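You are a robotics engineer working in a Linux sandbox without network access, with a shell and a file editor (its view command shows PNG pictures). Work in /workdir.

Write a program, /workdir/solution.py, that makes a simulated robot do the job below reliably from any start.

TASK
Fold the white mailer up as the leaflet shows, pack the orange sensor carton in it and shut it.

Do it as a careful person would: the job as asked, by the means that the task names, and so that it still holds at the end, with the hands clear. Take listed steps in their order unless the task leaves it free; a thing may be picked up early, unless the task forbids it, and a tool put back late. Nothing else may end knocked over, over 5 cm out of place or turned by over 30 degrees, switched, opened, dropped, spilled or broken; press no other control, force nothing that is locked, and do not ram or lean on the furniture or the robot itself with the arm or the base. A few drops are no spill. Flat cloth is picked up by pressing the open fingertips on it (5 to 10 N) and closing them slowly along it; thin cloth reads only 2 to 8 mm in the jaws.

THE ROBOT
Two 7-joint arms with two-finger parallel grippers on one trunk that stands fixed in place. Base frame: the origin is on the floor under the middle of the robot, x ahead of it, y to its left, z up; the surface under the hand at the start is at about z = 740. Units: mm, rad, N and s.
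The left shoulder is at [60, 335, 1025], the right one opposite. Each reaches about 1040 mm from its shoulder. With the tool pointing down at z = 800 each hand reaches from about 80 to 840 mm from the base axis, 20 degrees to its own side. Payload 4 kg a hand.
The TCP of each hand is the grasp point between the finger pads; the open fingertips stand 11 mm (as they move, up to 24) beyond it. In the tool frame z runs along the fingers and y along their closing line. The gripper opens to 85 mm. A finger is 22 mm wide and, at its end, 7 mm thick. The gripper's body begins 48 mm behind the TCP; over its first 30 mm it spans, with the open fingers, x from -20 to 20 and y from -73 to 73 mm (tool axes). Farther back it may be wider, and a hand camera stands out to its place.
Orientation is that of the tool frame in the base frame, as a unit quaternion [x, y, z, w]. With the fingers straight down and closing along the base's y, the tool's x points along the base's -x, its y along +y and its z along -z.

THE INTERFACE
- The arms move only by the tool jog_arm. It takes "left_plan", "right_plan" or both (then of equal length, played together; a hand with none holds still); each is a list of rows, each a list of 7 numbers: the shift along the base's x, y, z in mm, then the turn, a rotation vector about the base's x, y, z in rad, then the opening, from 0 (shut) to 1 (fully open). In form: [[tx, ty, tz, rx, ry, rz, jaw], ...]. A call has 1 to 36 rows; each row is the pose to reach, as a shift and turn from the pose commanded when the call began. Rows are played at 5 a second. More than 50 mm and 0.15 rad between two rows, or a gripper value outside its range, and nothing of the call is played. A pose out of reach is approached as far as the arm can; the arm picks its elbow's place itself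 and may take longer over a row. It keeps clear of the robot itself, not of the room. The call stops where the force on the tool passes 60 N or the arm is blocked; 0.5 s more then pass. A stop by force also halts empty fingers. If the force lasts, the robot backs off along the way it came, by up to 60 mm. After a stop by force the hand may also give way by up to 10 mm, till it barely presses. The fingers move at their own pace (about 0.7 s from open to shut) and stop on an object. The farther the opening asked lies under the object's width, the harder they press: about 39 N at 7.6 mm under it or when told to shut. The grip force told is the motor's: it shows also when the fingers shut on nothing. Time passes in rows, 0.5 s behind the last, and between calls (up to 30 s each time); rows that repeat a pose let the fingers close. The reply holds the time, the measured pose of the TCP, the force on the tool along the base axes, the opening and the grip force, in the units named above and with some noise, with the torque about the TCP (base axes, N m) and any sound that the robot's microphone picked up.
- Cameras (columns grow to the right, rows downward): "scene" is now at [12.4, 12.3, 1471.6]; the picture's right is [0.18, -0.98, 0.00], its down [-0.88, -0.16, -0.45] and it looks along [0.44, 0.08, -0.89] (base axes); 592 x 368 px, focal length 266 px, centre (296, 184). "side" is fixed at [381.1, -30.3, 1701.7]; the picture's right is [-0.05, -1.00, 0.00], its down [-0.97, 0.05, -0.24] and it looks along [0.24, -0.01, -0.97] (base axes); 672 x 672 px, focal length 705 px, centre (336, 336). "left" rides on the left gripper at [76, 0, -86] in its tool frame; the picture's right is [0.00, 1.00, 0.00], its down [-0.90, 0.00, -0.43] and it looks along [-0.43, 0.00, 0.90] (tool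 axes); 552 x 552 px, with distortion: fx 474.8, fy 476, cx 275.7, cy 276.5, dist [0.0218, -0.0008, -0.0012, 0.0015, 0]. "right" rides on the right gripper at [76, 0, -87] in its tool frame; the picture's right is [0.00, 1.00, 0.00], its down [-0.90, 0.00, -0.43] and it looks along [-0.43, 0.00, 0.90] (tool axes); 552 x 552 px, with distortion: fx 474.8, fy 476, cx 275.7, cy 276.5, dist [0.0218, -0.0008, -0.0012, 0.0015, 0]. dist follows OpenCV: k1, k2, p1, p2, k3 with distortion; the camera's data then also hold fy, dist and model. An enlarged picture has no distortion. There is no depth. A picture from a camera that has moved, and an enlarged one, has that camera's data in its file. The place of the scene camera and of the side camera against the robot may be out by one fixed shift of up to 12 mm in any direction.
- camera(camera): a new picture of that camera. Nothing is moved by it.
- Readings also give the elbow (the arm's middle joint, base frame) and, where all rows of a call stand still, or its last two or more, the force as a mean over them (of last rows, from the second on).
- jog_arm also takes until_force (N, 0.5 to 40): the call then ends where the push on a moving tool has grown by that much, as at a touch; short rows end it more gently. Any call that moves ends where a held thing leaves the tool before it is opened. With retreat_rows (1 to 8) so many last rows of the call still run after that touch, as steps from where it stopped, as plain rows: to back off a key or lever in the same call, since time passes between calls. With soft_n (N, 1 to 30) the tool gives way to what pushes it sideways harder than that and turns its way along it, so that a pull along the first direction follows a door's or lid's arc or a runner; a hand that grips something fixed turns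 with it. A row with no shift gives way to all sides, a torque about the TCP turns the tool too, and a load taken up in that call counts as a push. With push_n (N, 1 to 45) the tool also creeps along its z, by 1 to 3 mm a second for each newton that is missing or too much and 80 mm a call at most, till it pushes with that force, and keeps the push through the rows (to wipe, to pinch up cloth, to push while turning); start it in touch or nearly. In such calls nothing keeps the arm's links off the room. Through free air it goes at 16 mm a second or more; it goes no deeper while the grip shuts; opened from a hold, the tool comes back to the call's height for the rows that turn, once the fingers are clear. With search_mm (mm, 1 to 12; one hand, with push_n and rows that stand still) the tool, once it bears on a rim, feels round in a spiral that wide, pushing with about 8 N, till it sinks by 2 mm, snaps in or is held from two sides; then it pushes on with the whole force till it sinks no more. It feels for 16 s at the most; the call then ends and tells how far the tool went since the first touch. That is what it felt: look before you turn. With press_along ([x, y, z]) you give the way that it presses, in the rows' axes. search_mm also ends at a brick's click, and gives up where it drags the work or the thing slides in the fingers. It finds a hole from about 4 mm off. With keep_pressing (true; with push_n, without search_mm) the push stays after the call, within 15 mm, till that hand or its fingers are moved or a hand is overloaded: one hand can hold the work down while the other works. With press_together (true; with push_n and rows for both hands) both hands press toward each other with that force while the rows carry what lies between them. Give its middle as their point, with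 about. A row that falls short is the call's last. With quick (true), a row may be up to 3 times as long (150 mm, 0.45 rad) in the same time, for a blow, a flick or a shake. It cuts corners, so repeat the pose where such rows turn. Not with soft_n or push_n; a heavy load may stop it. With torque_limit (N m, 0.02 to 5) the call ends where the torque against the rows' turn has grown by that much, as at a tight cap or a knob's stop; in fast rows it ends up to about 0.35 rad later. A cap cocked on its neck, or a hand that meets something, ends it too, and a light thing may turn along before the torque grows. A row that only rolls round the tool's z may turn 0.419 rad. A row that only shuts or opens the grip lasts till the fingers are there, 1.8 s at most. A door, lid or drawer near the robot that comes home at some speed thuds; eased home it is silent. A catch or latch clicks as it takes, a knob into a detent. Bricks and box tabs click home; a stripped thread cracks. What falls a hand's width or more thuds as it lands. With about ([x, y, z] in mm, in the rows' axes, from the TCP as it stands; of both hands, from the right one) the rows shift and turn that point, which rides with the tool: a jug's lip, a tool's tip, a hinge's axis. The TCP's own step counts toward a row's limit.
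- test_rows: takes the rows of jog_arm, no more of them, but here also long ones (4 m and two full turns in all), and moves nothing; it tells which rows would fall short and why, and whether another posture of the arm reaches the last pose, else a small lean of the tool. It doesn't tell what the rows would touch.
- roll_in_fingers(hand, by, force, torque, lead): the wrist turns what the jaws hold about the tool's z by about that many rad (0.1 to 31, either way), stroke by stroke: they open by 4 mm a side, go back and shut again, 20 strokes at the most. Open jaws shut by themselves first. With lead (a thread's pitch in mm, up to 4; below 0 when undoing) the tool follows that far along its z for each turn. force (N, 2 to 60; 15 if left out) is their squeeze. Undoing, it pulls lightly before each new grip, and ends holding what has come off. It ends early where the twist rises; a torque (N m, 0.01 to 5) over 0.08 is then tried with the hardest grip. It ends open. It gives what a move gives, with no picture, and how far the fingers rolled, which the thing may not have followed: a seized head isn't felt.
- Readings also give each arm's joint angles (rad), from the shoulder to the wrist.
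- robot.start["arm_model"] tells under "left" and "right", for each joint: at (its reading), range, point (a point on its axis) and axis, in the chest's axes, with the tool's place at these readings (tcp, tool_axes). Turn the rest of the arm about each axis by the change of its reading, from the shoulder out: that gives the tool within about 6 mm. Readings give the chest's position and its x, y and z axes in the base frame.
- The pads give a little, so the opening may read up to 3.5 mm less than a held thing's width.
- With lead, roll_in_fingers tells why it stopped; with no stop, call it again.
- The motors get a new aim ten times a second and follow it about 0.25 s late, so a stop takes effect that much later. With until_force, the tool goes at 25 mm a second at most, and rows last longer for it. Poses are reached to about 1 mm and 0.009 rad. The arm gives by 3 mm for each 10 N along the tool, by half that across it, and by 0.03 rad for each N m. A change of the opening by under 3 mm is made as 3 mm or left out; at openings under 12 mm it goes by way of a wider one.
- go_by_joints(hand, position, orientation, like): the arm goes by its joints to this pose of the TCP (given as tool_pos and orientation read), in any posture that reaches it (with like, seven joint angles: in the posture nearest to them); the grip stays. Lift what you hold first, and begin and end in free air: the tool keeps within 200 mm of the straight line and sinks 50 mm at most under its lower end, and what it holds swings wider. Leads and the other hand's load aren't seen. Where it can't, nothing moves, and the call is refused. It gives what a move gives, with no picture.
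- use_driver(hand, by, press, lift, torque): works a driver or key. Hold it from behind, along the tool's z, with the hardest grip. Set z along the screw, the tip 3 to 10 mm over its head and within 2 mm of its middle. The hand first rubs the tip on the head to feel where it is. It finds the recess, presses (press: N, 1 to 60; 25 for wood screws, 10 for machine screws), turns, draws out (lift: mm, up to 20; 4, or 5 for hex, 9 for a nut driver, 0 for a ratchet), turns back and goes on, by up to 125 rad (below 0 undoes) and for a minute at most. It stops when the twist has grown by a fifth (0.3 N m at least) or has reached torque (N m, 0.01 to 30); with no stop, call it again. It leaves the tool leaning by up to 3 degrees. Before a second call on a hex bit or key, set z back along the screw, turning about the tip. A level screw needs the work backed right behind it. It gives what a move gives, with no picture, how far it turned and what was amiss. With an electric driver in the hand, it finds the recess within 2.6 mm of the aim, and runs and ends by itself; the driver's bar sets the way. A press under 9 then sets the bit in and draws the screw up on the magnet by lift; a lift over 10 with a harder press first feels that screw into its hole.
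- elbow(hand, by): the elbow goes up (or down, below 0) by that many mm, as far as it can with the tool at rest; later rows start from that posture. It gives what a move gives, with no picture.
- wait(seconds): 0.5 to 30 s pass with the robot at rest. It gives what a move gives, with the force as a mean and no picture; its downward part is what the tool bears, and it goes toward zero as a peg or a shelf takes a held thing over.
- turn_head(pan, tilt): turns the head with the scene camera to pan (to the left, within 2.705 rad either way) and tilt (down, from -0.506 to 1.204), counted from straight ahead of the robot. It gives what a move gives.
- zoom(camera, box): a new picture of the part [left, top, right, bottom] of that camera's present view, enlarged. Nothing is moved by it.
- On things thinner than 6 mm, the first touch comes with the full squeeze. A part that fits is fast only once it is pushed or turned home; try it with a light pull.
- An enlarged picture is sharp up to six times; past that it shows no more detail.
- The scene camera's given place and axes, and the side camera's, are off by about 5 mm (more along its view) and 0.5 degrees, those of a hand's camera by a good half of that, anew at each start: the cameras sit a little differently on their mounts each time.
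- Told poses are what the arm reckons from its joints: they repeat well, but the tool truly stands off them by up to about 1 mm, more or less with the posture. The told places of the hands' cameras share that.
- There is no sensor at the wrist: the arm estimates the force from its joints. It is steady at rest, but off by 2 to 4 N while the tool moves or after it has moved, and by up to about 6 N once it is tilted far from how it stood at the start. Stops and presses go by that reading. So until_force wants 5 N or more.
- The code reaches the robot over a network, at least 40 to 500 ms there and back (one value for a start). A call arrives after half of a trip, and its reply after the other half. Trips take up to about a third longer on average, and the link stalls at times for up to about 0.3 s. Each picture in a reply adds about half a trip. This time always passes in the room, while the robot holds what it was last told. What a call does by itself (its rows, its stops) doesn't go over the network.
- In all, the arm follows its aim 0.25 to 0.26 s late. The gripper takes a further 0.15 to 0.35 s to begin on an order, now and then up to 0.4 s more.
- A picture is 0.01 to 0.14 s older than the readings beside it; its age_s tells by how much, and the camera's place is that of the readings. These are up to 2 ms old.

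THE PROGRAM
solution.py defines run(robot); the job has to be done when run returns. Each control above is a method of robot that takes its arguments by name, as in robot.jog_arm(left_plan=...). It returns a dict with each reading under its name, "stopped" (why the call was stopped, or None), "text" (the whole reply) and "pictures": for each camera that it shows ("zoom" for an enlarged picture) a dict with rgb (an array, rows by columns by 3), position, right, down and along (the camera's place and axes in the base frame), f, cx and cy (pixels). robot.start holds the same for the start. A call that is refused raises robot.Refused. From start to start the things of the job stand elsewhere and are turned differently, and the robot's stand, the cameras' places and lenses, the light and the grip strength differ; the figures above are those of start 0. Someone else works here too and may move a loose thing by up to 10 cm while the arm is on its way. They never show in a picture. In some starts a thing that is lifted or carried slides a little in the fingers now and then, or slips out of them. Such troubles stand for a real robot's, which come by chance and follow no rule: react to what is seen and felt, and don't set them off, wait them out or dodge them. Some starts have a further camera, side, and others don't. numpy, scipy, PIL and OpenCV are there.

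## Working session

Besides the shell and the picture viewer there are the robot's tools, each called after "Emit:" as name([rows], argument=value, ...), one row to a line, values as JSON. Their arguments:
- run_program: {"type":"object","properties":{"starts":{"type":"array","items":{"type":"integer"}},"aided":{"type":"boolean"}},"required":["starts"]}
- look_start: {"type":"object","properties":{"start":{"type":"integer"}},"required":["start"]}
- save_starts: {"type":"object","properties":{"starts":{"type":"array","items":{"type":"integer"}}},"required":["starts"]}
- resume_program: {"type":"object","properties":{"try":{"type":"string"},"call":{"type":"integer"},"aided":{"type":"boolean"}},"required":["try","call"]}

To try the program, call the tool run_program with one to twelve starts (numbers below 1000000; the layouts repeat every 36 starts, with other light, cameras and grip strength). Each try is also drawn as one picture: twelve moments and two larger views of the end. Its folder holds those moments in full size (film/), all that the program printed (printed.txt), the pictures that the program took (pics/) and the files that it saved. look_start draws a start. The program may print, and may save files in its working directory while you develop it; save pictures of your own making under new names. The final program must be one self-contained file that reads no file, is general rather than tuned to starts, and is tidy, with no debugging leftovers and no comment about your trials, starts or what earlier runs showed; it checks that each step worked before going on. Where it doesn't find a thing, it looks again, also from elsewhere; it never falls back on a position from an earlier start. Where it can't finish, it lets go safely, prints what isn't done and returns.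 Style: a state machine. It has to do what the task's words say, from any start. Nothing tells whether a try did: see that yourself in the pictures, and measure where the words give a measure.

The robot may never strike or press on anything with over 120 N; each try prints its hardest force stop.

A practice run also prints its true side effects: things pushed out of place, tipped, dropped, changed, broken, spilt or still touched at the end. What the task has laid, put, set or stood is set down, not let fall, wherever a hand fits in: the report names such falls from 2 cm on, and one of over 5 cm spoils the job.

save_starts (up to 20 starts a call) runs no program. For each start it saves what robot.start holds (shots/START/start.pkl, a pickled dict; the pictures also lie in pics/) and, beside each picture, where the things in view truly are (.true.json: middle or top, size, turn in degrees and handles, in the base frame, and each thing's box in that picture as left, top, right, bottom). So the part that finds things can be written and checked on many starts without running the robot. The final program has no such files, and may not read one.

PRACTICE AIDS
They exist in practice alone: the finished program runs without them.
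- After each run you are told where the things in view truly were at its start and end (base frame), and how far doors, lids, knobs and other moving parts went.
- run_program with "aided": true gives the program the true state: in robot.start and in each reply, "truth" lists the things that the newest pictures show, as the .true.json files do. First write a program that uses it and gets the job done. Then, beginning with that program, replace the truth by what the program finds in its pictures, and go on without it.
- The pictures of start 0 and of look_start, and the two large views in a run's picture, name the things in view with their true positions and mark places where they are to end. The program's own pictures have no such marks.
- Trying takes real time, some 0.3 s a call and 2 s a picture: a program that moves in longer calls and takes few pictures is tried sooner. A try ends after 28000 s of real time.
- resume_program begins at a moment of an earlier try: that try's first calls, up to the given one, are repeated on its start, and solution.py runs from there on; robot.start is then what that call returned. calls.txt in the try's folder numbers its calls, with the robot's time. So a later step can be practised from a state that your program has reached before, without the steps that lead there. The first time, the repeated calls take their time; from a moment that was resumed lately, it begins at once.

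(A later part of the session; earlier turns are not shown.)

```bash
cd /workdir; cat dev/ops.py
```

```text
DOWN=A(0,0,-1); EX,EY,EZ=np.eye(3)
def box(b):
    b.take(b.r.wait(seconds=0.5)); m=b.T['white mailer']; return Frame(m['centre'][0],m['centre'][1],rad(m['yaw']))
def lean(s,beta): return A(-s*np.cos(rad(beta)),0,-np.sin(rad(beta)))
HAND={-1:'left',1:'right'}
both=lambda f:{HAND[s]:f(s) for s in(-1,1)}
def pad(F,p,z,cam,w,toward=None,jaw=None):
    """pose with the tip edge of the pad that lies `toward` (None: the middle) at p"""
    R=frame(z,cam); off=0 if toward is None else np.sign(R[:,1]@toward)*w/2
    P,R,j=F.tool(p,z,cam,w,(0,off)); return P,R,(j if jaw is None else jaw)
def say(b,*a):
    F=lambda h:h[0].upper()+'(%.0f %.0f %.0f|%.1f)'%(*b.force(h),b.last[h+'_gripper_width'])
    print(f"{b.last['clock']:.0f}",*a,F('left'),F('right'),b.angles())
def snap(b,M,half=230): b.look('scene',M.p(0,30,40),half)
def carton(b):
    c=b.T['orange sensor carton']; return Frame(c['centre'][0],c['centre'][1],rad(c['yaw']))
def move_carton(b,h,C,D,x=(1,0,0),z1=0,high=120):
    P=lambda F,z,w:(F.p(0,0,27+z),F.R@frame(DOWN,x),w/85.3)
    travel(b,**{h:P(C,high,75)})
    b.go(**{h:[P(C,20,75),P(C,0,75),P(C,0,37),P(C,0,37)]},step=20); print('grip',b.last[h+'_gripper_width'],b.last[h+'_grip_force'])
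    b.go(**{h:[P(C,high,37),P(D,high,37),P(D,z1+10,37)]})
    b.go(**{h:[P(D,z1,37),P(D,z1,55),P(D,z1,55)]},step=4)
    b.go(**{h:[P(D,high,55)]})
W0=Frame(0,0,rad(-90))
def home_pose(s): return W0.tool((s*280+60,400,240),DOWN,(0,-1,0),30)
def home(b): travel(b,**both(home_pose))
def hold_pose(M,s,x,y,z,beta=50):
    """shut fingers leaning to the hand's own side"""
    return W0.tool(W0.inv(M.p(x,y,z+7*np.cos(rad(beta)))),lean(s,beta),(0,-1,0))

def press(b,h,pose,n):
    """sink from just above the card till the hand presses with about n newtons"""
    b.go(**{h:[pose(6)]},step=25); f0=b.force(h)[2]; z=3-n*0.35
    for _ in range(3):
        b.go(**{h:[pose(z)]},step=6); f=b.force(h)[2]-f0
        if f>0.85*n: break
        z-=min(8,(n-f)*0.55)
    say(b,'press',round(z,1))
def raise_panel(b,h,M,edge,out,R,cam,w=0,n=16,top=90):
    H=edge-out*R
    P=lambda r,a,dz=0:pad(M,H+out*(r*np.cos(rad(a))+11)+EZ*(r*np.sin(rad(a))+dz),DOWN,cam,w)
    b.go(**{h:[P(R+5,0,8)]}); b.go(**{h:[P(R+4,0,-.5)]},step=5); f0=b.force(h); d=7.
    for _ in range(3):
        b.go(**{h:[P(R-d,0,-.5)]},step=5); f=(b.force(h)-f0)@M.R@out
        if f>0.88*n: break
        d+=min(6,(n-f)*0.6)
    arc=[P(R-d*np.interp(a,(30,60,90),(1,.5,.35)),a,-.5) for a in np.arange(5,top+1,5)]
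    b.go(**{h:arc},step=6)
    b.go(**{h:[P(R+15,top)]},step=8)
def over(M,edge,out,cam,w=0,z=120): return pad(M,edge+out*16+EZ*z,DOWN,cam,w)
def front_wall(b,M,s):
    h,g=HAND[s],HAND[-s]; x=28; edge=A(x,-106.7,0); cam=-EY
    hold=lambda z:hold_pose(M,-s,x,24,z)
    travel(b,**{h:over(M,edge,-EY,cam),g:hold(120)}); press(b,g,hold,32)
    raise_panel(b,h,M,edge,-EY,55.2,cam)
    S=lambda y,z:pad(M,A(x,y-11,z),DOWN,cam,0)
    T=lambda a,r=44:S(-51.5-r*np.cos(rad(a))-1.5*np.sin(rad(a)),1.5+r*np.sin(rad(a))-1.5*np.cos(rad(a)))
    b.go(**{h:[S(-105,70),S(-105,28)]}); b.go(**{h:[S(-75,36)]+[T(a) for a in(90,105,120,130,137)]},step=8); say(b,137)
    for a in(141,145): b.go(**{h:[T(a)]}); say(b,a)
    b.take(b.r.wait(seconds=9)); say(b,'held')
    b.go(**{h:[T(a) for a in(130,115,100,85)]+[S(-75,44),S(-75,120)]},step=12); say(b,'free')
    b.go(**{g:[hold(10),hold(120)]})
def steer(b,h,M,N,cam):
    Q=lambda F,w=3,jaw=0,z=30:pad(F,A(-28*cam[0],-53,z),DOWN,cam,w,None,jaw)
    travel(b,**{h:Q(M,50,None,120)}); b.go(**{h:[Q(M,50,None,38),Q(M,20,None,33),Q(M),Q(M)]},step=15); say(b,'pinch')
    Fs=[Frame(*(M.o+(N.o-M.o)*t)[:2],M.yaw+(N.yaw-M.yaw)*t) for t in np.arange(1,13)/12]
    b.go(**{h:[Q(F) for F in Fs]},step=15,turn=0.08); say(b,'moved')
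    b.go(**{h:[Q(N,40,None,36)]*3+[Q(N,40,None,120)]}); say(b,'free')
def flap_hold(M,s,x=170,y=0,w=80,beta=60):
    """open fingers on the flat side flap"""
    return lambda z:M.tool((s*x,y,z+7*np.cos(rad(beta))),lean(s,beta),(0,0,1),w)
def tuck_up(b,M,s):
    h,g=HAND[s],HAND[-s]; edge=A(0,255,0)
    hold=lambda z:hold_pose(M,-s,0,140,z)
    travel(b,**{h:over(M,edge,EY,-EY),g:hold(120)}); press(b,g,hold,32)
    raise_panel(b,h,M,edge,EY,48.9,-EY)
    b.go(**{h:[over(M,edge,EY,-EY)],g:[hold(10),hold(120)]}); say(b,'free')
def back_wall(b,M,s):
    h,g=HAND[s],HAND[-s]; x=0; cam=A(s,0,0)
    def Q(a,r,w=3,jaw=0,d=18,dy=0):
        lam=rad(np.clip(a-100,0,20)); u=A(0,-np.sin(lam),np.cos(lam))
        return pad(M,A(x,51.5+r*np.cos(rad(a))+dy,1.5+r*np.sin(rad(a)))+d*u,-u,cam,w,None,jaw)
    hold=flap_hold(M,-s)
    travel(b,**{h:Q(0,154.6,70,None,100,18),g:hold(100)}); press(b,g,hold,30)
    b.go(**{h:[Q(0,154.6,70,None,40,18),Q(0,154.6,70,None,18,18),Q(0,154.6,20,None,18,-8),Q(0,154.6,10,None,18,-2),Q(0,154.6),Q(0,154.6)]},step=10); say(b,'pinch')
    for A_ in((0,5,10),(15,20,25),(30,40,50),(60,70,80),(90,100),(110,120),(130,),(140,),(145,),(150,),(155,)):
        b.go(**{h:[Q(a,154.6+np.interp(a,(30,60),(2,1))) for a in A_]},step=12); say(b,A_[-1])
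    snap(b,M)
    b.take(b.r.wait(seconds=9)); say(b,'held')
    b.go(**{h:[Q(a,155) for a in(140,125,110,95,85)]}); say(b,85)
    b.go(**{h:[Q(85,155,50,None)]*3+[Q(85,155,50,None,70)]}); say(b,'free')
    b.go(**{g:[hold(10),hold(120)]})
def ear(b,M,s,w,beta=19,z=25):
    """w: -1 front, +1 back"""
    h=HAND[s]; t=lean(s,beta)
    F=lambda x,y,o=32,jaw=None,dz=0:pad(M,A(s*x,w*y,z+dz),t,EZ,o,-w*EY,jaw)
    travel(b,**{h:F(175,98,dz=30)})
    b.go(**{h:[F(150,98),F(114,98),F(114,80)]},step=20)
    b.go(**{h:[F(*p) for p in((114,50),(110,36),(100,29),(85,26))]},step=8); say(b,'85')
    b.go(**{h:[F(*p) for p in((74,27,27),(62,33,21))]},step=6); say(b,'62')
    b.go(**{h:[F(57,42,11),F(57,48,4),F(57,48,4)]},step=6); say(b,'pinch')
    b.go(**{h:[F(57,40,13),F(60,33,20),F(72,27,27),F(90,26),F(150,26)]},step=8); say(b,'out')
def ears(b,M,s):
    g=HAND[-s]; hold=flap_hold(M,-s)
    travel(b,**{g:hold(100)}); press(b,g,hold,25)
    ear(b,M,s,-1); ear(b,M,s,1)
    b.go(**{g:[hold(10),hold(120)],HAND[s]:[(b.cmd[HAND[s]][0]+A(0,-s*30,120),b.cmd[HAND[s]][1],None)]})
def base_hold(M,s,x=18,y=-6,beta=60):
    return lambda z:M.tool((s*x,y,z+11*np.cos(rad(beta))),lean(s,beta),(0,0,-1))
def side_lift(b,M,s):
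    h,g=HAND[s],HAND[-s]; out=s*EX; edge=A(s*203.8,-3,0); hold=base_hold(M,-s)
    travel(b,**{h:over(M,edge,out,out,32),g:hold(120)}); press(b,g,hold,28)
    raise_panel(b,h,M,edge,out,57,out,32,n=12)
    b.go(**{h:[over(M,edge,out,out,32)]}); say(b,'free')
def side_raise(b,M,s):
    h=HAND[s]; y=-15
    Q=lambda a,w=3,jaw=0,d=20,dx=0,r=59:pad(M,A(s*(88.3+r*np.cos(rad(a))+dx),y,1.5+r*np.sin(rad(a))+d),DOWN,-EY,w,None,jaw)
    travel(b,**{h:Q(0,66,None,110,22)})
    b.go(**{h:[Q(0,66,None,45,22),Q(0,66,None,20,22),Q(0,24,None,20,-7),Q(0,10,None,20,-2),Q(0),Q(0)]},step=10); say(b,'pinch')
    for A_ in((10,20),(30,40,50),(60,70,80),(90,)):
        b.go(**{h:[Q(a,r=60) for a in A_]},step=8)
    b.take(b.r.wait(seconds=3))
    b.go(**{h:[Q(70),Q(50)]+[Q(50,44,None,20,8)]*3+[Q(50,44,None,75,8)]}); say(b,'free')
def side_ridge(b,M,s):
    h=HAND[s]; y=-12
    C=lambda x,z:pad(M,A(s*x,y,z),DOWN,-EY,0)
    b.go(**{h:[C(175,125),C(175,68),C(110,68),C(88,68),C(82,66)]})
    for p in((76,61),(76,57),(79,54),(80,51),(80,48)):
        b.go(**{h:[C(*p)]},step=8); say(b,p)
    b.take(b.r.wait(seconds=4))
    b.go(**{h:[C(82,58),C(95,70),C(130,90),C(160,125)]},step=12); say(b,'free')
def side_roll(b,M,s):
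    h=HAND[s]; y=-12
    F=lambda x,z,o=44,jaw=None:pad(M,A(s*x,y,z),DOWN,-EY,o,-s*EX,jaw)
    b.go(**{h:[F(185,125),F(185,60)]})
    b.go(**{h:[F(*p) for p in((150,62),(125,72),(100,78),(80,76),(64,68),(56,56),(54,42),(56,26))]},step=8); say(b)
    for p in((61,22,30),(71,21,20),(77,22,14),(80,24,10,0),(86,24,10,0),(86,22,14),(86,12,14)):
        r=b.go(**{h:[F(*p),F(*p)]},step=8); say(b,p)
    b.go(**{h:[F(83,15,14)]+[F(70,22,30)]*2+[F(70,90,30)]}); say(b,'free')
    C=lambda x,z:pad(M,A(s*x,-6,z),DOWN,-EY,0)
    b.go(**{h:[C(82,80),C(82,64)]}); b.go(**{h:[C(82,48)]},step=4); say(b,'seat')
    b.go(**{h:[C(82,130)]}); say(b,'free')
def side(b,M,s):
    side_lift(b,M,s); side_raise(b,M,s); side_ridge(b,M,s); side_roll(b,M,s)
    b.go(**{HAND[-s]:[base_hold(M,-s)(10),base_hold(M,-s)(140)]})

def overfold(b,M,s,w,top=162):
    h=HAND[s]; x=s*28; tilt=rad(15); t=A(0,-w*np.sin(tilt),-np.cos(tilt)); cam=w*EY
    def S(y,z):
        P,R,j=pad(M,A(x,w*y,z),t,cam,0); return P+R[:,0]*11,R,j
    T=lambda a,r=44:S(51.5+r*np.cos(rad(a))+1.5*np.sin(rad(a)),1.5+r*np.sin(rad(a))-1.5*np.cos(rad(a)))
    if w>0: travel(b,**{h:S(150,250)}); b.go(**{h:[S(150,40)]})
    else: travel(b,**{h:S(110,250)}); b.go(**{h:[S(110,28)]})
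    b.go(**{h:[S(75,38)]+[T(a) for a in(90,105,120,135)]},step=10); say(b,135)
    for a in(145,152,157,top): b.go(**{h:[T(a)]},step=8); say(b,a)
    b.take(b.r.wait(seconds=10)); say(b,'held')
    b.go(**{h:[T(a) for a in(150,135,120,105,90)]+([S(140,45),S(140,250)] if w>0 else [S(75,44),S(85,120)])},step=15); say(b,'free')
```

Emit:
resume_program(try="runs/040_start0", call=104, aided=true)

```text
start 0: the program ran to its end; ended at 544 s after 135 calls; force stops 0; side effects: none; picture: runs/044_start0/film.png
truly, at the start (base frame, mm): white mailer middle [540.0, -113.0, 741.0], turned -163.0 degrees; orange sensor carton middle [610.0, 83.0, 754.0], turned -105.0 degrees; white mailer inside top [541.0, -116.0, 743.0], turned -163.0 degrees; white mailer left front ear middle [621.0, -8.0, 741.0], turned to -0.0 degrees (shut 90.0, open 0.0); white mailer front wall middle [518.0, -37.0, 741.0], turned to 0.0 degrees (shut 90.0, open 0.0); white mailer right lid wing middle [492.0, -291.0, 741.0], turned to 0.0 degrees (shut 90.0, open 0.0); white mailer right back ear middle [460.0, -218.0, 741.0], turned to 0.0 degrees (shut 90.0, open 0.0); white mailer lid middle [585.0, -263.0, 741.0], turned to -0.0 degrees (shut 90.0, open 0.0); white mailer back wall middle [563.0, -188.0, 741.0], turned to -0.0 degrees (shut 90.0, open 0.0); white mailer right outer wall middle [429.0, -146.0, 741.0], turned to -0.0 degrees (shut 90.0, open 0.0); white mailer right front ear middle [415.0, -69.0, 741.0], turned to -0.0 degrees (shut 90.0, open 0.0); white mailer right wall top middle [399.0, -155.0, 741.0], turned to -0.0 degrees (shut 90.0, open 0.0); white mailer tuck flap middle [606.0, -333.0, 741.0], turned to -0.0 degrees (shut 90.0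, open 0.0); white mailer right inner wall middle [371.0, -163.0, 741.0], turned to -0.0 degrees (shut 90.0, open 0.0); white mailer left outer wall middle [651.0, -79.0, 741.0], turned to -0.0 degrees (shut 90.0, open 0.0); white mailer left wall top middle [681.0, -71.0, 741.0], turned to -0.0 degrees (shut 90.0, open 0.0)
truly, at the end (base frame, mm): white mailer middle [455.0, -103.0, 741.0], turned -91.0 degrees; orange sensor carton middle [720.0, 170.0, 754.0], turned -90.0 degrees; white mailer inside top [459.0, -103.0, 743.0], turned -91.0 degrees; white mailer right lid wing middle [503.0, -200.0, 847.0], turned to 0.0 degrees (shut 90.0, open 0.0); white mailer right wall top middle [454.0, -188.0, 796.0], turned to 92.9 degrees (shut 90.0, open 0.0); white mailer tuck flap middle [501.0, -103.0, 920.0], turned to -6.7 degrees (shut 90.0, open 0.0); white mailer right front ear middle [424.0, -187.0, 768.0], turned to 89.4 degrees (shut 90.0, open 0.0); white mailer right outer wall middle [454.0, -191.0, 769.0], turned to 89.5 degrees (shut 90.0, open 0.0); white mailer right inner wall middle [454.0, -184.0, 769.0], turned to 86.4 degrees (shut 90.0, open 0.0); white mailer right back ear middle [484.0, -188.0, 768.0], turned to 89.4 degrees (shut 90.0, open 0.0); white mailer left lid wing middle [505.0, -6.0, 847.0], turned to 0.0 degrees (shut 90.0, open 0.0); white mailer lid middle [504.0, -103.0, 846.0], turned to 6.5 degrees (shut 90.0, open 0.0); blue patch lead middle [512.0, -463.0, 742.0]; white mailer left inner wall middle [457.0, 74.0, 742.0], turned to 0.1 degrees (shut 90.0, open 0.0); white mailer left wall top middle [457.0, 44.0, 742.0], turned to -0.1 degrees (shut 90.0, open 0.0); white mailer front wall middle [403.0, -102.0, 769.0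], turned to 88.3 degrees (shut 90.0, open 0.0)
truly, parts that move: white mailer left front ear turns from 90 (shut) to 0 (open) degrees: -0 at the start, -47.2 to 172 on the way, 79.6 at the end; white mailer front wall turns from 90 (shut) to 0 (open) degrees: 0 at the start, 0 to 153.4 on the way, 88.3 at the end; white mailer right lid wing turns from 90 (shut) to 0 (open) degrees: 0 at the start, 0 to 0.1 on the way, 0 at the end; white mailer right back ear turns from 90 (shut) to 0 (open) degrees: 0 at the start, -42.6 to 172 on the way, 89.4 at the end; white mailer lid turns from 90 (shut) to 0 (open) degrees: -0 at the start, -0 to 9.4 on the way, 6.5 at the end; white mailer back wall turns from 90 (shut) to 0 (open) degrees: -0 at the start, -0 to 151.9 on the way, 88.2 at the end; white mailer right outer wall turns from 90 (shut) to 0 (open) degrees: -0 at the start, -2 to 91.9 on the way, 89.5 at the end; white mailer right front ear turns from 90 (shut) to 0 (open) degrees: -0 at the start, -47.2 to 172 on the way, 89.4 at the end
ick']
427 seat L(-0 2 23|0.0) R(-3 0 20|0.0) bw=85 fw=88 lid=7 riw=86 row=90 rwt=93 @443,-103,741 -91 t0
428 free L(-1 3 24|0.0) R(-1 0 -0|0.0) bw=85 fw=89 lid=6 riw=86 row=90 rwt=93 tf=-4 @443,-103,741 -91 t0
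454 press -11.0 L(1 2 0|32.8) R(-2 -3 34|0.0) bw=88 fw=86 lid=6 riw=86 row=90 rwt=93 @452,-101,741 -93 t0
468 free L(1 3 1|32.8) R(-3 -4 36|0.0) bw=88 fw=86 lid=6 riw=86 row=90 rwt=93 @452,-101,741 -93 t0
481 pinch L(-0 1 0|0.0) R(-2 -2 33|0.0) bw=88 fw=86 riw=86 row=90 rwt=93 @453,-100,741 -93 t0
494 free L(0 1 1|43.5) R(-2 -2 34|0.0) bw=88 fw=85 lid=6 riw=86 row=90 rwt=93 @453,-100,741 -93 t0
498 (76, 61) L(1 3 1|0.0) R(-2 -2 36|0.0) bw=88 fw=85 lid=6 riw=86 row=90 rwt=93 @453,-100,741 -93 t0
498 (76, 57) L(1 2 1|0.0) R(-2 -2 36|0.0) bw=88 fw=85 lid=6 riw=86 row=90 rwt=93 @453,-100,741 -93 t0
499 (79, 54) L(0 0 2|0.0) R(-1 -1 34|0.0) bw=88 fw=85 lid=6 riw=86 row=90 rwt=93 @453,-100,741 -93 t0
500 (80, 51) L(0 1 1|0.0) R(-1 -1 33|0.0) bw=88 fw=85 lid=6 riw=86 row=90 rwt=93 @453,-100,741 -93 t0
501 (80, 48) L(0 1 1|0.0) R(-2 -1 34|0.0) bw=88 fw=85 lid=6 riw=86 row=90 rwt=93 @453,-100,741 -93 t0
509 free L(1 1 1|0.0) R(-1 -1 33|0.0) bw=88 fw=85 lid=6 riw=86 row=90 rwt=93 @453,-100,741 -93 t0
516 L(-0 3 1|43.5) R(-1 -1 33|0.0) bw=88 fw=85 lid=6 riw=86 row=90 rwt=93 @453,-100,741 -93 t0
517 (61, 22, 30) L(1 2 1|30.4) R(-2 -2 36|0.0) bw=88 fw=85 lid=6 riw=86 row=90 rwt=93 @453,-100,741 -93 t0
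519 (71, 21, 20) L(1 2 -0|19.7) R(-1 -1 33|0.0) bw=88 fw=85 lid=6 riw=86 row=90 rwt=93 @453,-100,741 -93 t0
520 (77, 22, 14) L(1 2 -0|14.5) R(-1 -1 33|0.0) bw=88 fw=85 lid=6 riw=86 row=90 rwt=93 @453,-100,741 -93 t0
521 (80, 24, 10, 0) L(2 -3 -0|3.2) R(-1 -1 34|0.0) bw=88 fw=85 lid=6 riw=86 row=90 rwt=93 @453,-100,741 -93 t0
522 (86, 24, 10, 0) L(3 -11 0|3.5) R(-2 -1 35|0.0) bw=88 fw=85 lid=6 riw=86 row=90 rwt=93 @453,-99,741 -93 t0
524 (86, 22, 14) L(0 2 2|13.9) R(-2 -0 34|0.0) bw=88 fw=85 lfe=80 riw=86 row=90 rwt=93 @453,-99,741 -93 t0
525 (86, 12, 14) L(0 -1 1|13.9) R(-1 -0 34|0.0) bw=88 fw=85 lfe=80 riw=86 row=90 rwt=93 @453,-99,741 -93 t0
527 free L(-0 1 -0|29.9) R(-2 -1 35|0.0) bw=88 fw=85 lfe=80 lid=6 riw=86 row=90 rwt=93 tf=-6 @453,-99,741 -93 t0
530 seat L(-1 1 -0|0.0) R(-1 -0 34|0.0) bw=88 fw=85 lfe=80 lid=5 riw=86 row=90 rwt=93 @453,-99,741 -93 t0
532 free L(1 -0 -0|0.0) R(-1 -1 34|0.0) bw=88 fw=85 lfe=80 lid=6 riw=86 row=90 rwt=93 tf=-7 @453,-99,741 -93 t0
544 sides L(1 1 0|29.9) R(0 1 -0|29.9) fw=88 lid=6 riw=86 row=90 rwt=93 tf=-7 @455,-103,741 -91 t0
```

```bash
cd /workdir; cat dev/kin.py; ls runs | tail -3
```

```text
def skew(a): return np.array([[0,-a[2],a[1]],[a[2],0,-a[0]],[-a[1],a[0],0]])
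class Chain:
    def __init__(s,m,chest=(0,0,1024.9)):
        s.q0=np.array(m['at']); s.lim=np.array(m['range']); s.pt=np.array(m['point'])+chest
        s.ax=np.array([unit(a) for a in m['axis']]); s.tcp=np.array(m['tcp'])+chest
        u,_,v=np.linalg.svd(np.array(m['tool_axes']).T); s.R0=u@v
        s.K=[skew(a) for a in s.ax]; s.K2=[k@k for k in s.K]
    def fk(s,q):
        R=np.eye(3); t=np.zeros(3); P=np.empty((7,3)); X=np.empty((7,3)); d=q-s.q0
        for i in range(7):
            P[i]=R@s.pt[i]+t; X[i]=R@s.ax[i]
            R=R@(np.eye(3)+np.sin(d[i])*s.K[i]+(1-np.cos(d[i]))*s.K2[i]); t=P[i]-R@s.pt[i]
        return R@s.tcp+t,R@s.R0,P,X
    def ik(s,p,R,q,n=60,pull=0.1):
        q=np.array(q,float); mid=s.lim.mean(1); half=(s.lim[:,1]-s.lim[:,0])/2
        for i in range(n):
            a,B,P,X=s.fk(q); e=np.r_[(p-a)/300,cv2.Rodrigues(R@B.T)[0].ravel()]
            if np.abs(e).max()<1e-3 and (i>8 or not pull): break
            J=np.r_[np.cross(X,a-P).T/300,X.T]; Ji=J.T@np.linalg.inv(J@J.T+1e-3*np.eye(6))
            g=-((q-mid)/half)**7*pull
            dq=Ji@e+(np.eye(7)-Ji@J)@g; dq*=min(1,0.4/np.abs(dq).max())
            q=np.clip(q+dq,s.lim[:,0],s.lim[:,1])
        return q,np.abs(e).max()<5e-3
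    def margin(s,q): return np.minimum(q-s.lim[:,0],s.lim[:,1]-q)
def solve(C,p,R,q):
    """posture near q's elbow, with the wrist roll in range"""
    best=None
    for j7 in(q[6],0,-1.8,1.8):
        g=np.array(q,float); g[6]=j7; s,ok=C.ik(p,R,g,n=80)
        if ok:
            c=np.abs(s-q)[:6].sum()*0.3-min(C.margin(s).min(),0.4)*5
            if best is None or c<best[0]: best=(c,s)
    return None if best is None else best[1]
def route(b,h,w,n=8):
    C=b.C[h]; q=np.array(b.last[h+'_joint angles']); s=solve(C,w[0],w[1],q)
    if s is None: raise RuntimeError(f'no ik {h} {w[0]}')
    p=b.cmd[h][0]
    return [(p+(w[0]-p)*t,C.fk(q+(s-q)*t)[1],w[2]) for t in np.arange(1,n)/n]+[w]
def travel(b,**W):
    if not hasattr(b,'C'): b.C={h:Chain(b.r.start['arm_model'][h]) for h in('left','right')}
    return b.go(**{h:route(b,h,w) for h,w in W.items()},step=45,turn=0.145)
042_start0
043_start0
044_start0
```

```bash
cd /workdir; cat runs/044_start0/printed.txt | cut -c1-170 | head -60
```

```text
257 press -9.3 L(-2 2 27|83.2) R(0 1 0|29.9) bw=91 fw=91 lbe=-20 lfe=-23 lid=7 rfe=-23 tf=-3 @441,-102,742 -90 t0
266 85 L(-0 3 28|83.2) R(1 -3 -1|30.7) fw=93 lbe=-20 lfe=-23 rbe=-20 rfe=96 row=-2 @443,-102,743 -90 t1
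268 62 L(-0 3 28|83.2) R(1 -3 -0|20.9) fw=84 lbe=-20 lfe=-23 rbe=-20 rfe=145 @443,-102,742 -90 t0
269 pinch L(-0 3 28|83.2) R(2 -4 -2|6.7) fw=88 lbe=-20 lfe=-23 rbe=-20 rfe=172 @442,-102,742 -90 t0
273 out L(-1 3 28|83.2) R(1 1 -0|31.9) fw=84 lbe=-20 lfe=-23 rbe=-20 @442,-102,742 -90 t0
279 85 L(-1 3 28|83.2) R(2 -4 -0|33.1) bw=93 lbe=-20 lfe=-23 rbe=82 row=-2 @441,-102,743 -90 t1
  (left the tool) 4 5
282 62 L(1 4 6|80.0) R(0 -1 0|20.9) bw=89 lbe=-20 lfe=-23 lid=8 rbe=143 @441,-100,742 -90 t0
284 pinch L(2 3 6|80.0) R(0 -4 -0|6.7) bw=90 lbe=-20 lfe=-23 lid=8 rbe=172 @441,-100,742 -90 t0
287 out L(1 3 6|80.0) R(1 0 -2|31.9) bw=86 lbe=-20 lfe=-23 @440,-100,742 -91 t0
303 press -5.8 L(1 1 0|29.9) R(-2 -2 22|82.1) bw=86 fw=84 lid=8 tf=-3 @440,-100,742 -91 t0
312 85 L(1 2 2|33.1) R(-1 -2 21|82.1) fw=93 lbe=-20 lfe=99 @441,-100,742 -91 t0
313 62 L(2 3 3|21.2) R(-1 -2 21|82.1) bw=86 fw=88 lbe=-20 lfe=144 @442,-100,742 -91 t0
315 pinch L(1 4 2|6.7) R(-1 -2 21|82.1) fw=89 lbe=-20 lfe=172 @442,-100,742 -91 t0
318 out L(1 2 2|31.6) R(-1 -2 21|82.1) fw=86 lbe=-20 @442,-100,742 -91 t0
325 85 L(1 2 2|31.6) R(-1 -2 21|82.1) bw=93 lbe=98 lid=8 @442,-100,742 -91 t0
326 62 L(0 3 2|20.9) R(-2 -2 21|82.1) bw=90 lbe=144 lid=8 @441,-100,742 -91 t0
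328 pinch L(0 2 2|6.7) R(-2 -2 21|82.1) bw=90 lbe=172 lid=8 @441,-100,742 -91 t0
332 out L(1 1 1|31.6) R(-2 -2 21|82.1) bw=86 @441,-100,742 -91 t0
  (left the tool) 5 9
340 ears L(-0 2 1|31.6) R(0 1 1|29.9) fw=86 lid=8 tf=-4 @441,-100,742 -91 t0
354 press -22.8 L(-4 8 26|0.0) R(-1 -1 1|32.8) bw=83 fw=86 lid=8 @442,-100,741 -91 t0
366 free L(-3 8 27|0.0) R(0 1 0|31.9) bw=83 fw=86 lid=8 riw=41 @442,-100,741 -91 t0
379 pinch L(-2 6 26|0.0) R(0 -4 2|2.9) bw=83 fw=86 lid=8 riw=79 row=2 rwt=9 @442,-101,741 -91 t0
391 free L(-2 6 26|0.0) R(-0 -1 -1|44.1) bw=83 fw=86 lid=8 riw=28 @442,-101,741 -91 t0
394 (76, 61) L(-2 5 25|0.0) R(-1 -5 8|0.0) bw=83 fw=85 lid=8 rbe=105 rfe=115 riw=66 row=92 rwt=25 @442,-101,741 -91 t0
395 (76, 57) L(-2 5 25|0.0) R(-2 -2 10|0.0) bw=83 fw=85 lid=8 rbe=103 rfe=112 riw=61 row=92 rwt=44 @442,-101,741 -91 t0
396 (79, 54) L(-2 5 25|0.0) R(-1 0 11|0.0) bw=83 fw=85 lid=8 rfe=92 riw=51 row=89 rwt=70 @443,-101,741 -91 t0
397 (80, 51) L(-1 5 25|0.0) R(-1 2 13|0.0) bw=83 fw=85 lid=8 riw=49 row=86 rwt=79 @443,-101,741 -91 t0
398 (80, 48) L(-1 5 25|0.0) R(-1 2 13|0.0) bw=83 fw=85 lid=8 riw=60 row=87 rwt=79 @443,-101,741 -91 t0
405 free L(-1 5 25|0.0) R(0 1 -1|0.0) bw=83 fw=85 lid=8 rbe=88 riw=28 rwt=47 @443,-102,741 -91 t0
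413 L(-1 4 25|0.0) R(-1 -0 3|44.1) bw=84 fw=85 lid=8 riw=62 row=87 rwt=78 @443,-102,741 -91 t0
414 (61, 22, 30) L(-1 4 25|0.0) R(-2 -1 3|30.4) bw=84 fw=85 lid=8 riw=68 row=89 rwt=81 @443,-102,741 -91 t0
416 (71, 21, 20) L(-1 4 25|0.0) R(0 -2 3|19.7) bw=84 fw=85 lid=8 riw=78 row=89 rwt=86 @443,-102,741 -91 t0
417 (77, 22, 14) L(-1 4 25|0.0) R(-0 1 -0|15.9) bw=84 fw=85 lid=8 riw=92 row=89 rwt=77 @443,-102,741 -91 t0
419 (80, 24, 10, 0) L(-1 4 24|0.0) R(0 -2 -2|9.3) bw=84 fw=85 lid=8 riw=110 row=90 rwt=70 @443,-102,741 -91 t0
420 (86, 24, 10, 0) L(-0 3 24|0.0) R(-1 6 -4|9.3) bw=84 fw=85 lid=8 riw=111 row=90 rwt=69 @443,-103,741 -91 t0
421 (86, 22, 14) L(-0 3 24|0.0) R(-1 5 0|14.8) bw=84 fw=85 lid=8 riw=110 row=90 rwt=70 @443,-103,741 -91 t0
422 (86, 12, 14) L(-0 2 23|0.0) R(-1 4 4|14.8) bw=84 fw=85 lid=8 riw=102 row=90 rwt=79 @443,-103,741 -91 t0
424 free L(-0 3 24|0.0) R(-0 -0 1|29.6) bw=84 fw=85 lid=8 riw=101 row=90 rwt=78 @443,-103,741 -91 t0
  NOTE ['heard: click']
427 seat L(-0 2 23|0.0) R(-3 0 20|0.0) bw=85 fw=88 lid=7 riw=86 row=90 rwt=93 @443,-103,741 -91 t0
428 free L(-1 3 24|0.0) R(-1 0 -0|0.0) bw=85 fw=89 lid=6 riw=86 row=90 rwt=93 tf=-4 @443,-103,741 -91 t0
454 press -11.0 L(1 2 0|32.8) R(-2 -3 34|0.0) bw=88 fw=86 lid=6 riw=86 row=90 rwt=93 @452,-101,741 -93 t0
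468 free L(1 3 1|32.8) R(-3 -4 36|0.0) bw=88 fw=86 lid=6 riw=86 row=90 rwt=93 @452,-101,741 -93 t0
481 pinch L(-0 1 0|0.0) R(-2 -2 33|0.0) bw=88 fw=86 riw=86 row=90 rwt=93 @453,-100,741 -93 t0
494 free L(0 1 1|43.5) R(-2 -2 34|0.0) bw=88 fw=85 lid=6 riw=86 row=90 rwt=93 @453,-100,741 -93 t0
498 (76, 61) L(1 3 1|0.0) R(-2 -2 36|0.0) bw=88 fw=85 lid=6 riw=86 row=90 rwt=93 @453,-100,741 -93 t0
498 (76, 57) L(1 2 1|0.0) R(-2 -2 36|0.0) bw=88 fw=85 lid=6 riw=86 row=90 rwt=93 @453,-100,741 -93 t0
499 (79, 54) L(0 0 2|0.0) R(-1 -1 34|0.0) bw=88 fw=85 lid=6 riw=86 row=90 rwt=93 @453,-100,741 -93 t0
500 (80, 51) L(0 1 1|0.0) R(-1 -1 33|0.0) bw=88 fw=85 lid=6 riw=86 row=90 rwt=93 @453,-100,741 -93 t0
501 (80, 48) L(0 1 1|0.0) R(-2 -1 34|0.0) bw=88 fw=85 lid=6 riw=86 row=90 rwt=93 @453,-100,741 -93 t0
509 free L(1 1 1|0.0) R(-1 -1 33|0.0) bw=88 fw=85 lid=6 riw=86 row=90 rwt=93 @453,-100,741 -93 t0
516 L(-0 3 1|43.5) R(-1 -1 33|0.0) bw=88 fw=85 lid=6 riw=86 row=90 rwt=93 @453,-100,741 -93 t0
517 (61, 22, 30) L(1 2 1|30.4) R(-2 -2 36|0.0) bw=88 fw=85 lid=6 riw=86 row=90 rwt=93 @453,-100,741 -93 t0
519 (71, 21, 20) L(1 2 -0|19.7) R(-1 -1 33|0.0) bw=88 fw=85 lid=6 riw=86 row=90 rwt=93 @453,-100,741 -93 t0
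520 (77, 22, 14) L(1 2 -0|14.5) R(-1 -1 33|0.0) bw=88 fw=85 lid=6 riw=86 row=90 rwt=93 @453,-100,741 -93 t0
521 (80, 24, 10, 0) L(2 -3 -0|3.2) R(-1 -1 34|0.0) bw=88 fw=85 lid=6 riw=86 row=90 rwt=93 @453,-100,741 -93 t0
522 (86, 24, 10, 0) L(3 -11 0|3.5) R(-2 -1 35|0.0) bw=88 fw=85 lid=6 riw=86 row=90 rwt=93 @453,-99,741 -93 t0
524 (86, 22, 14) L(0 2 2|13.9) R(-2 -0 34|0.0) bw=88 fw=85 lfe=80 riw=86 row=90 rwt=93 @453,-99,741 -93 t0
```

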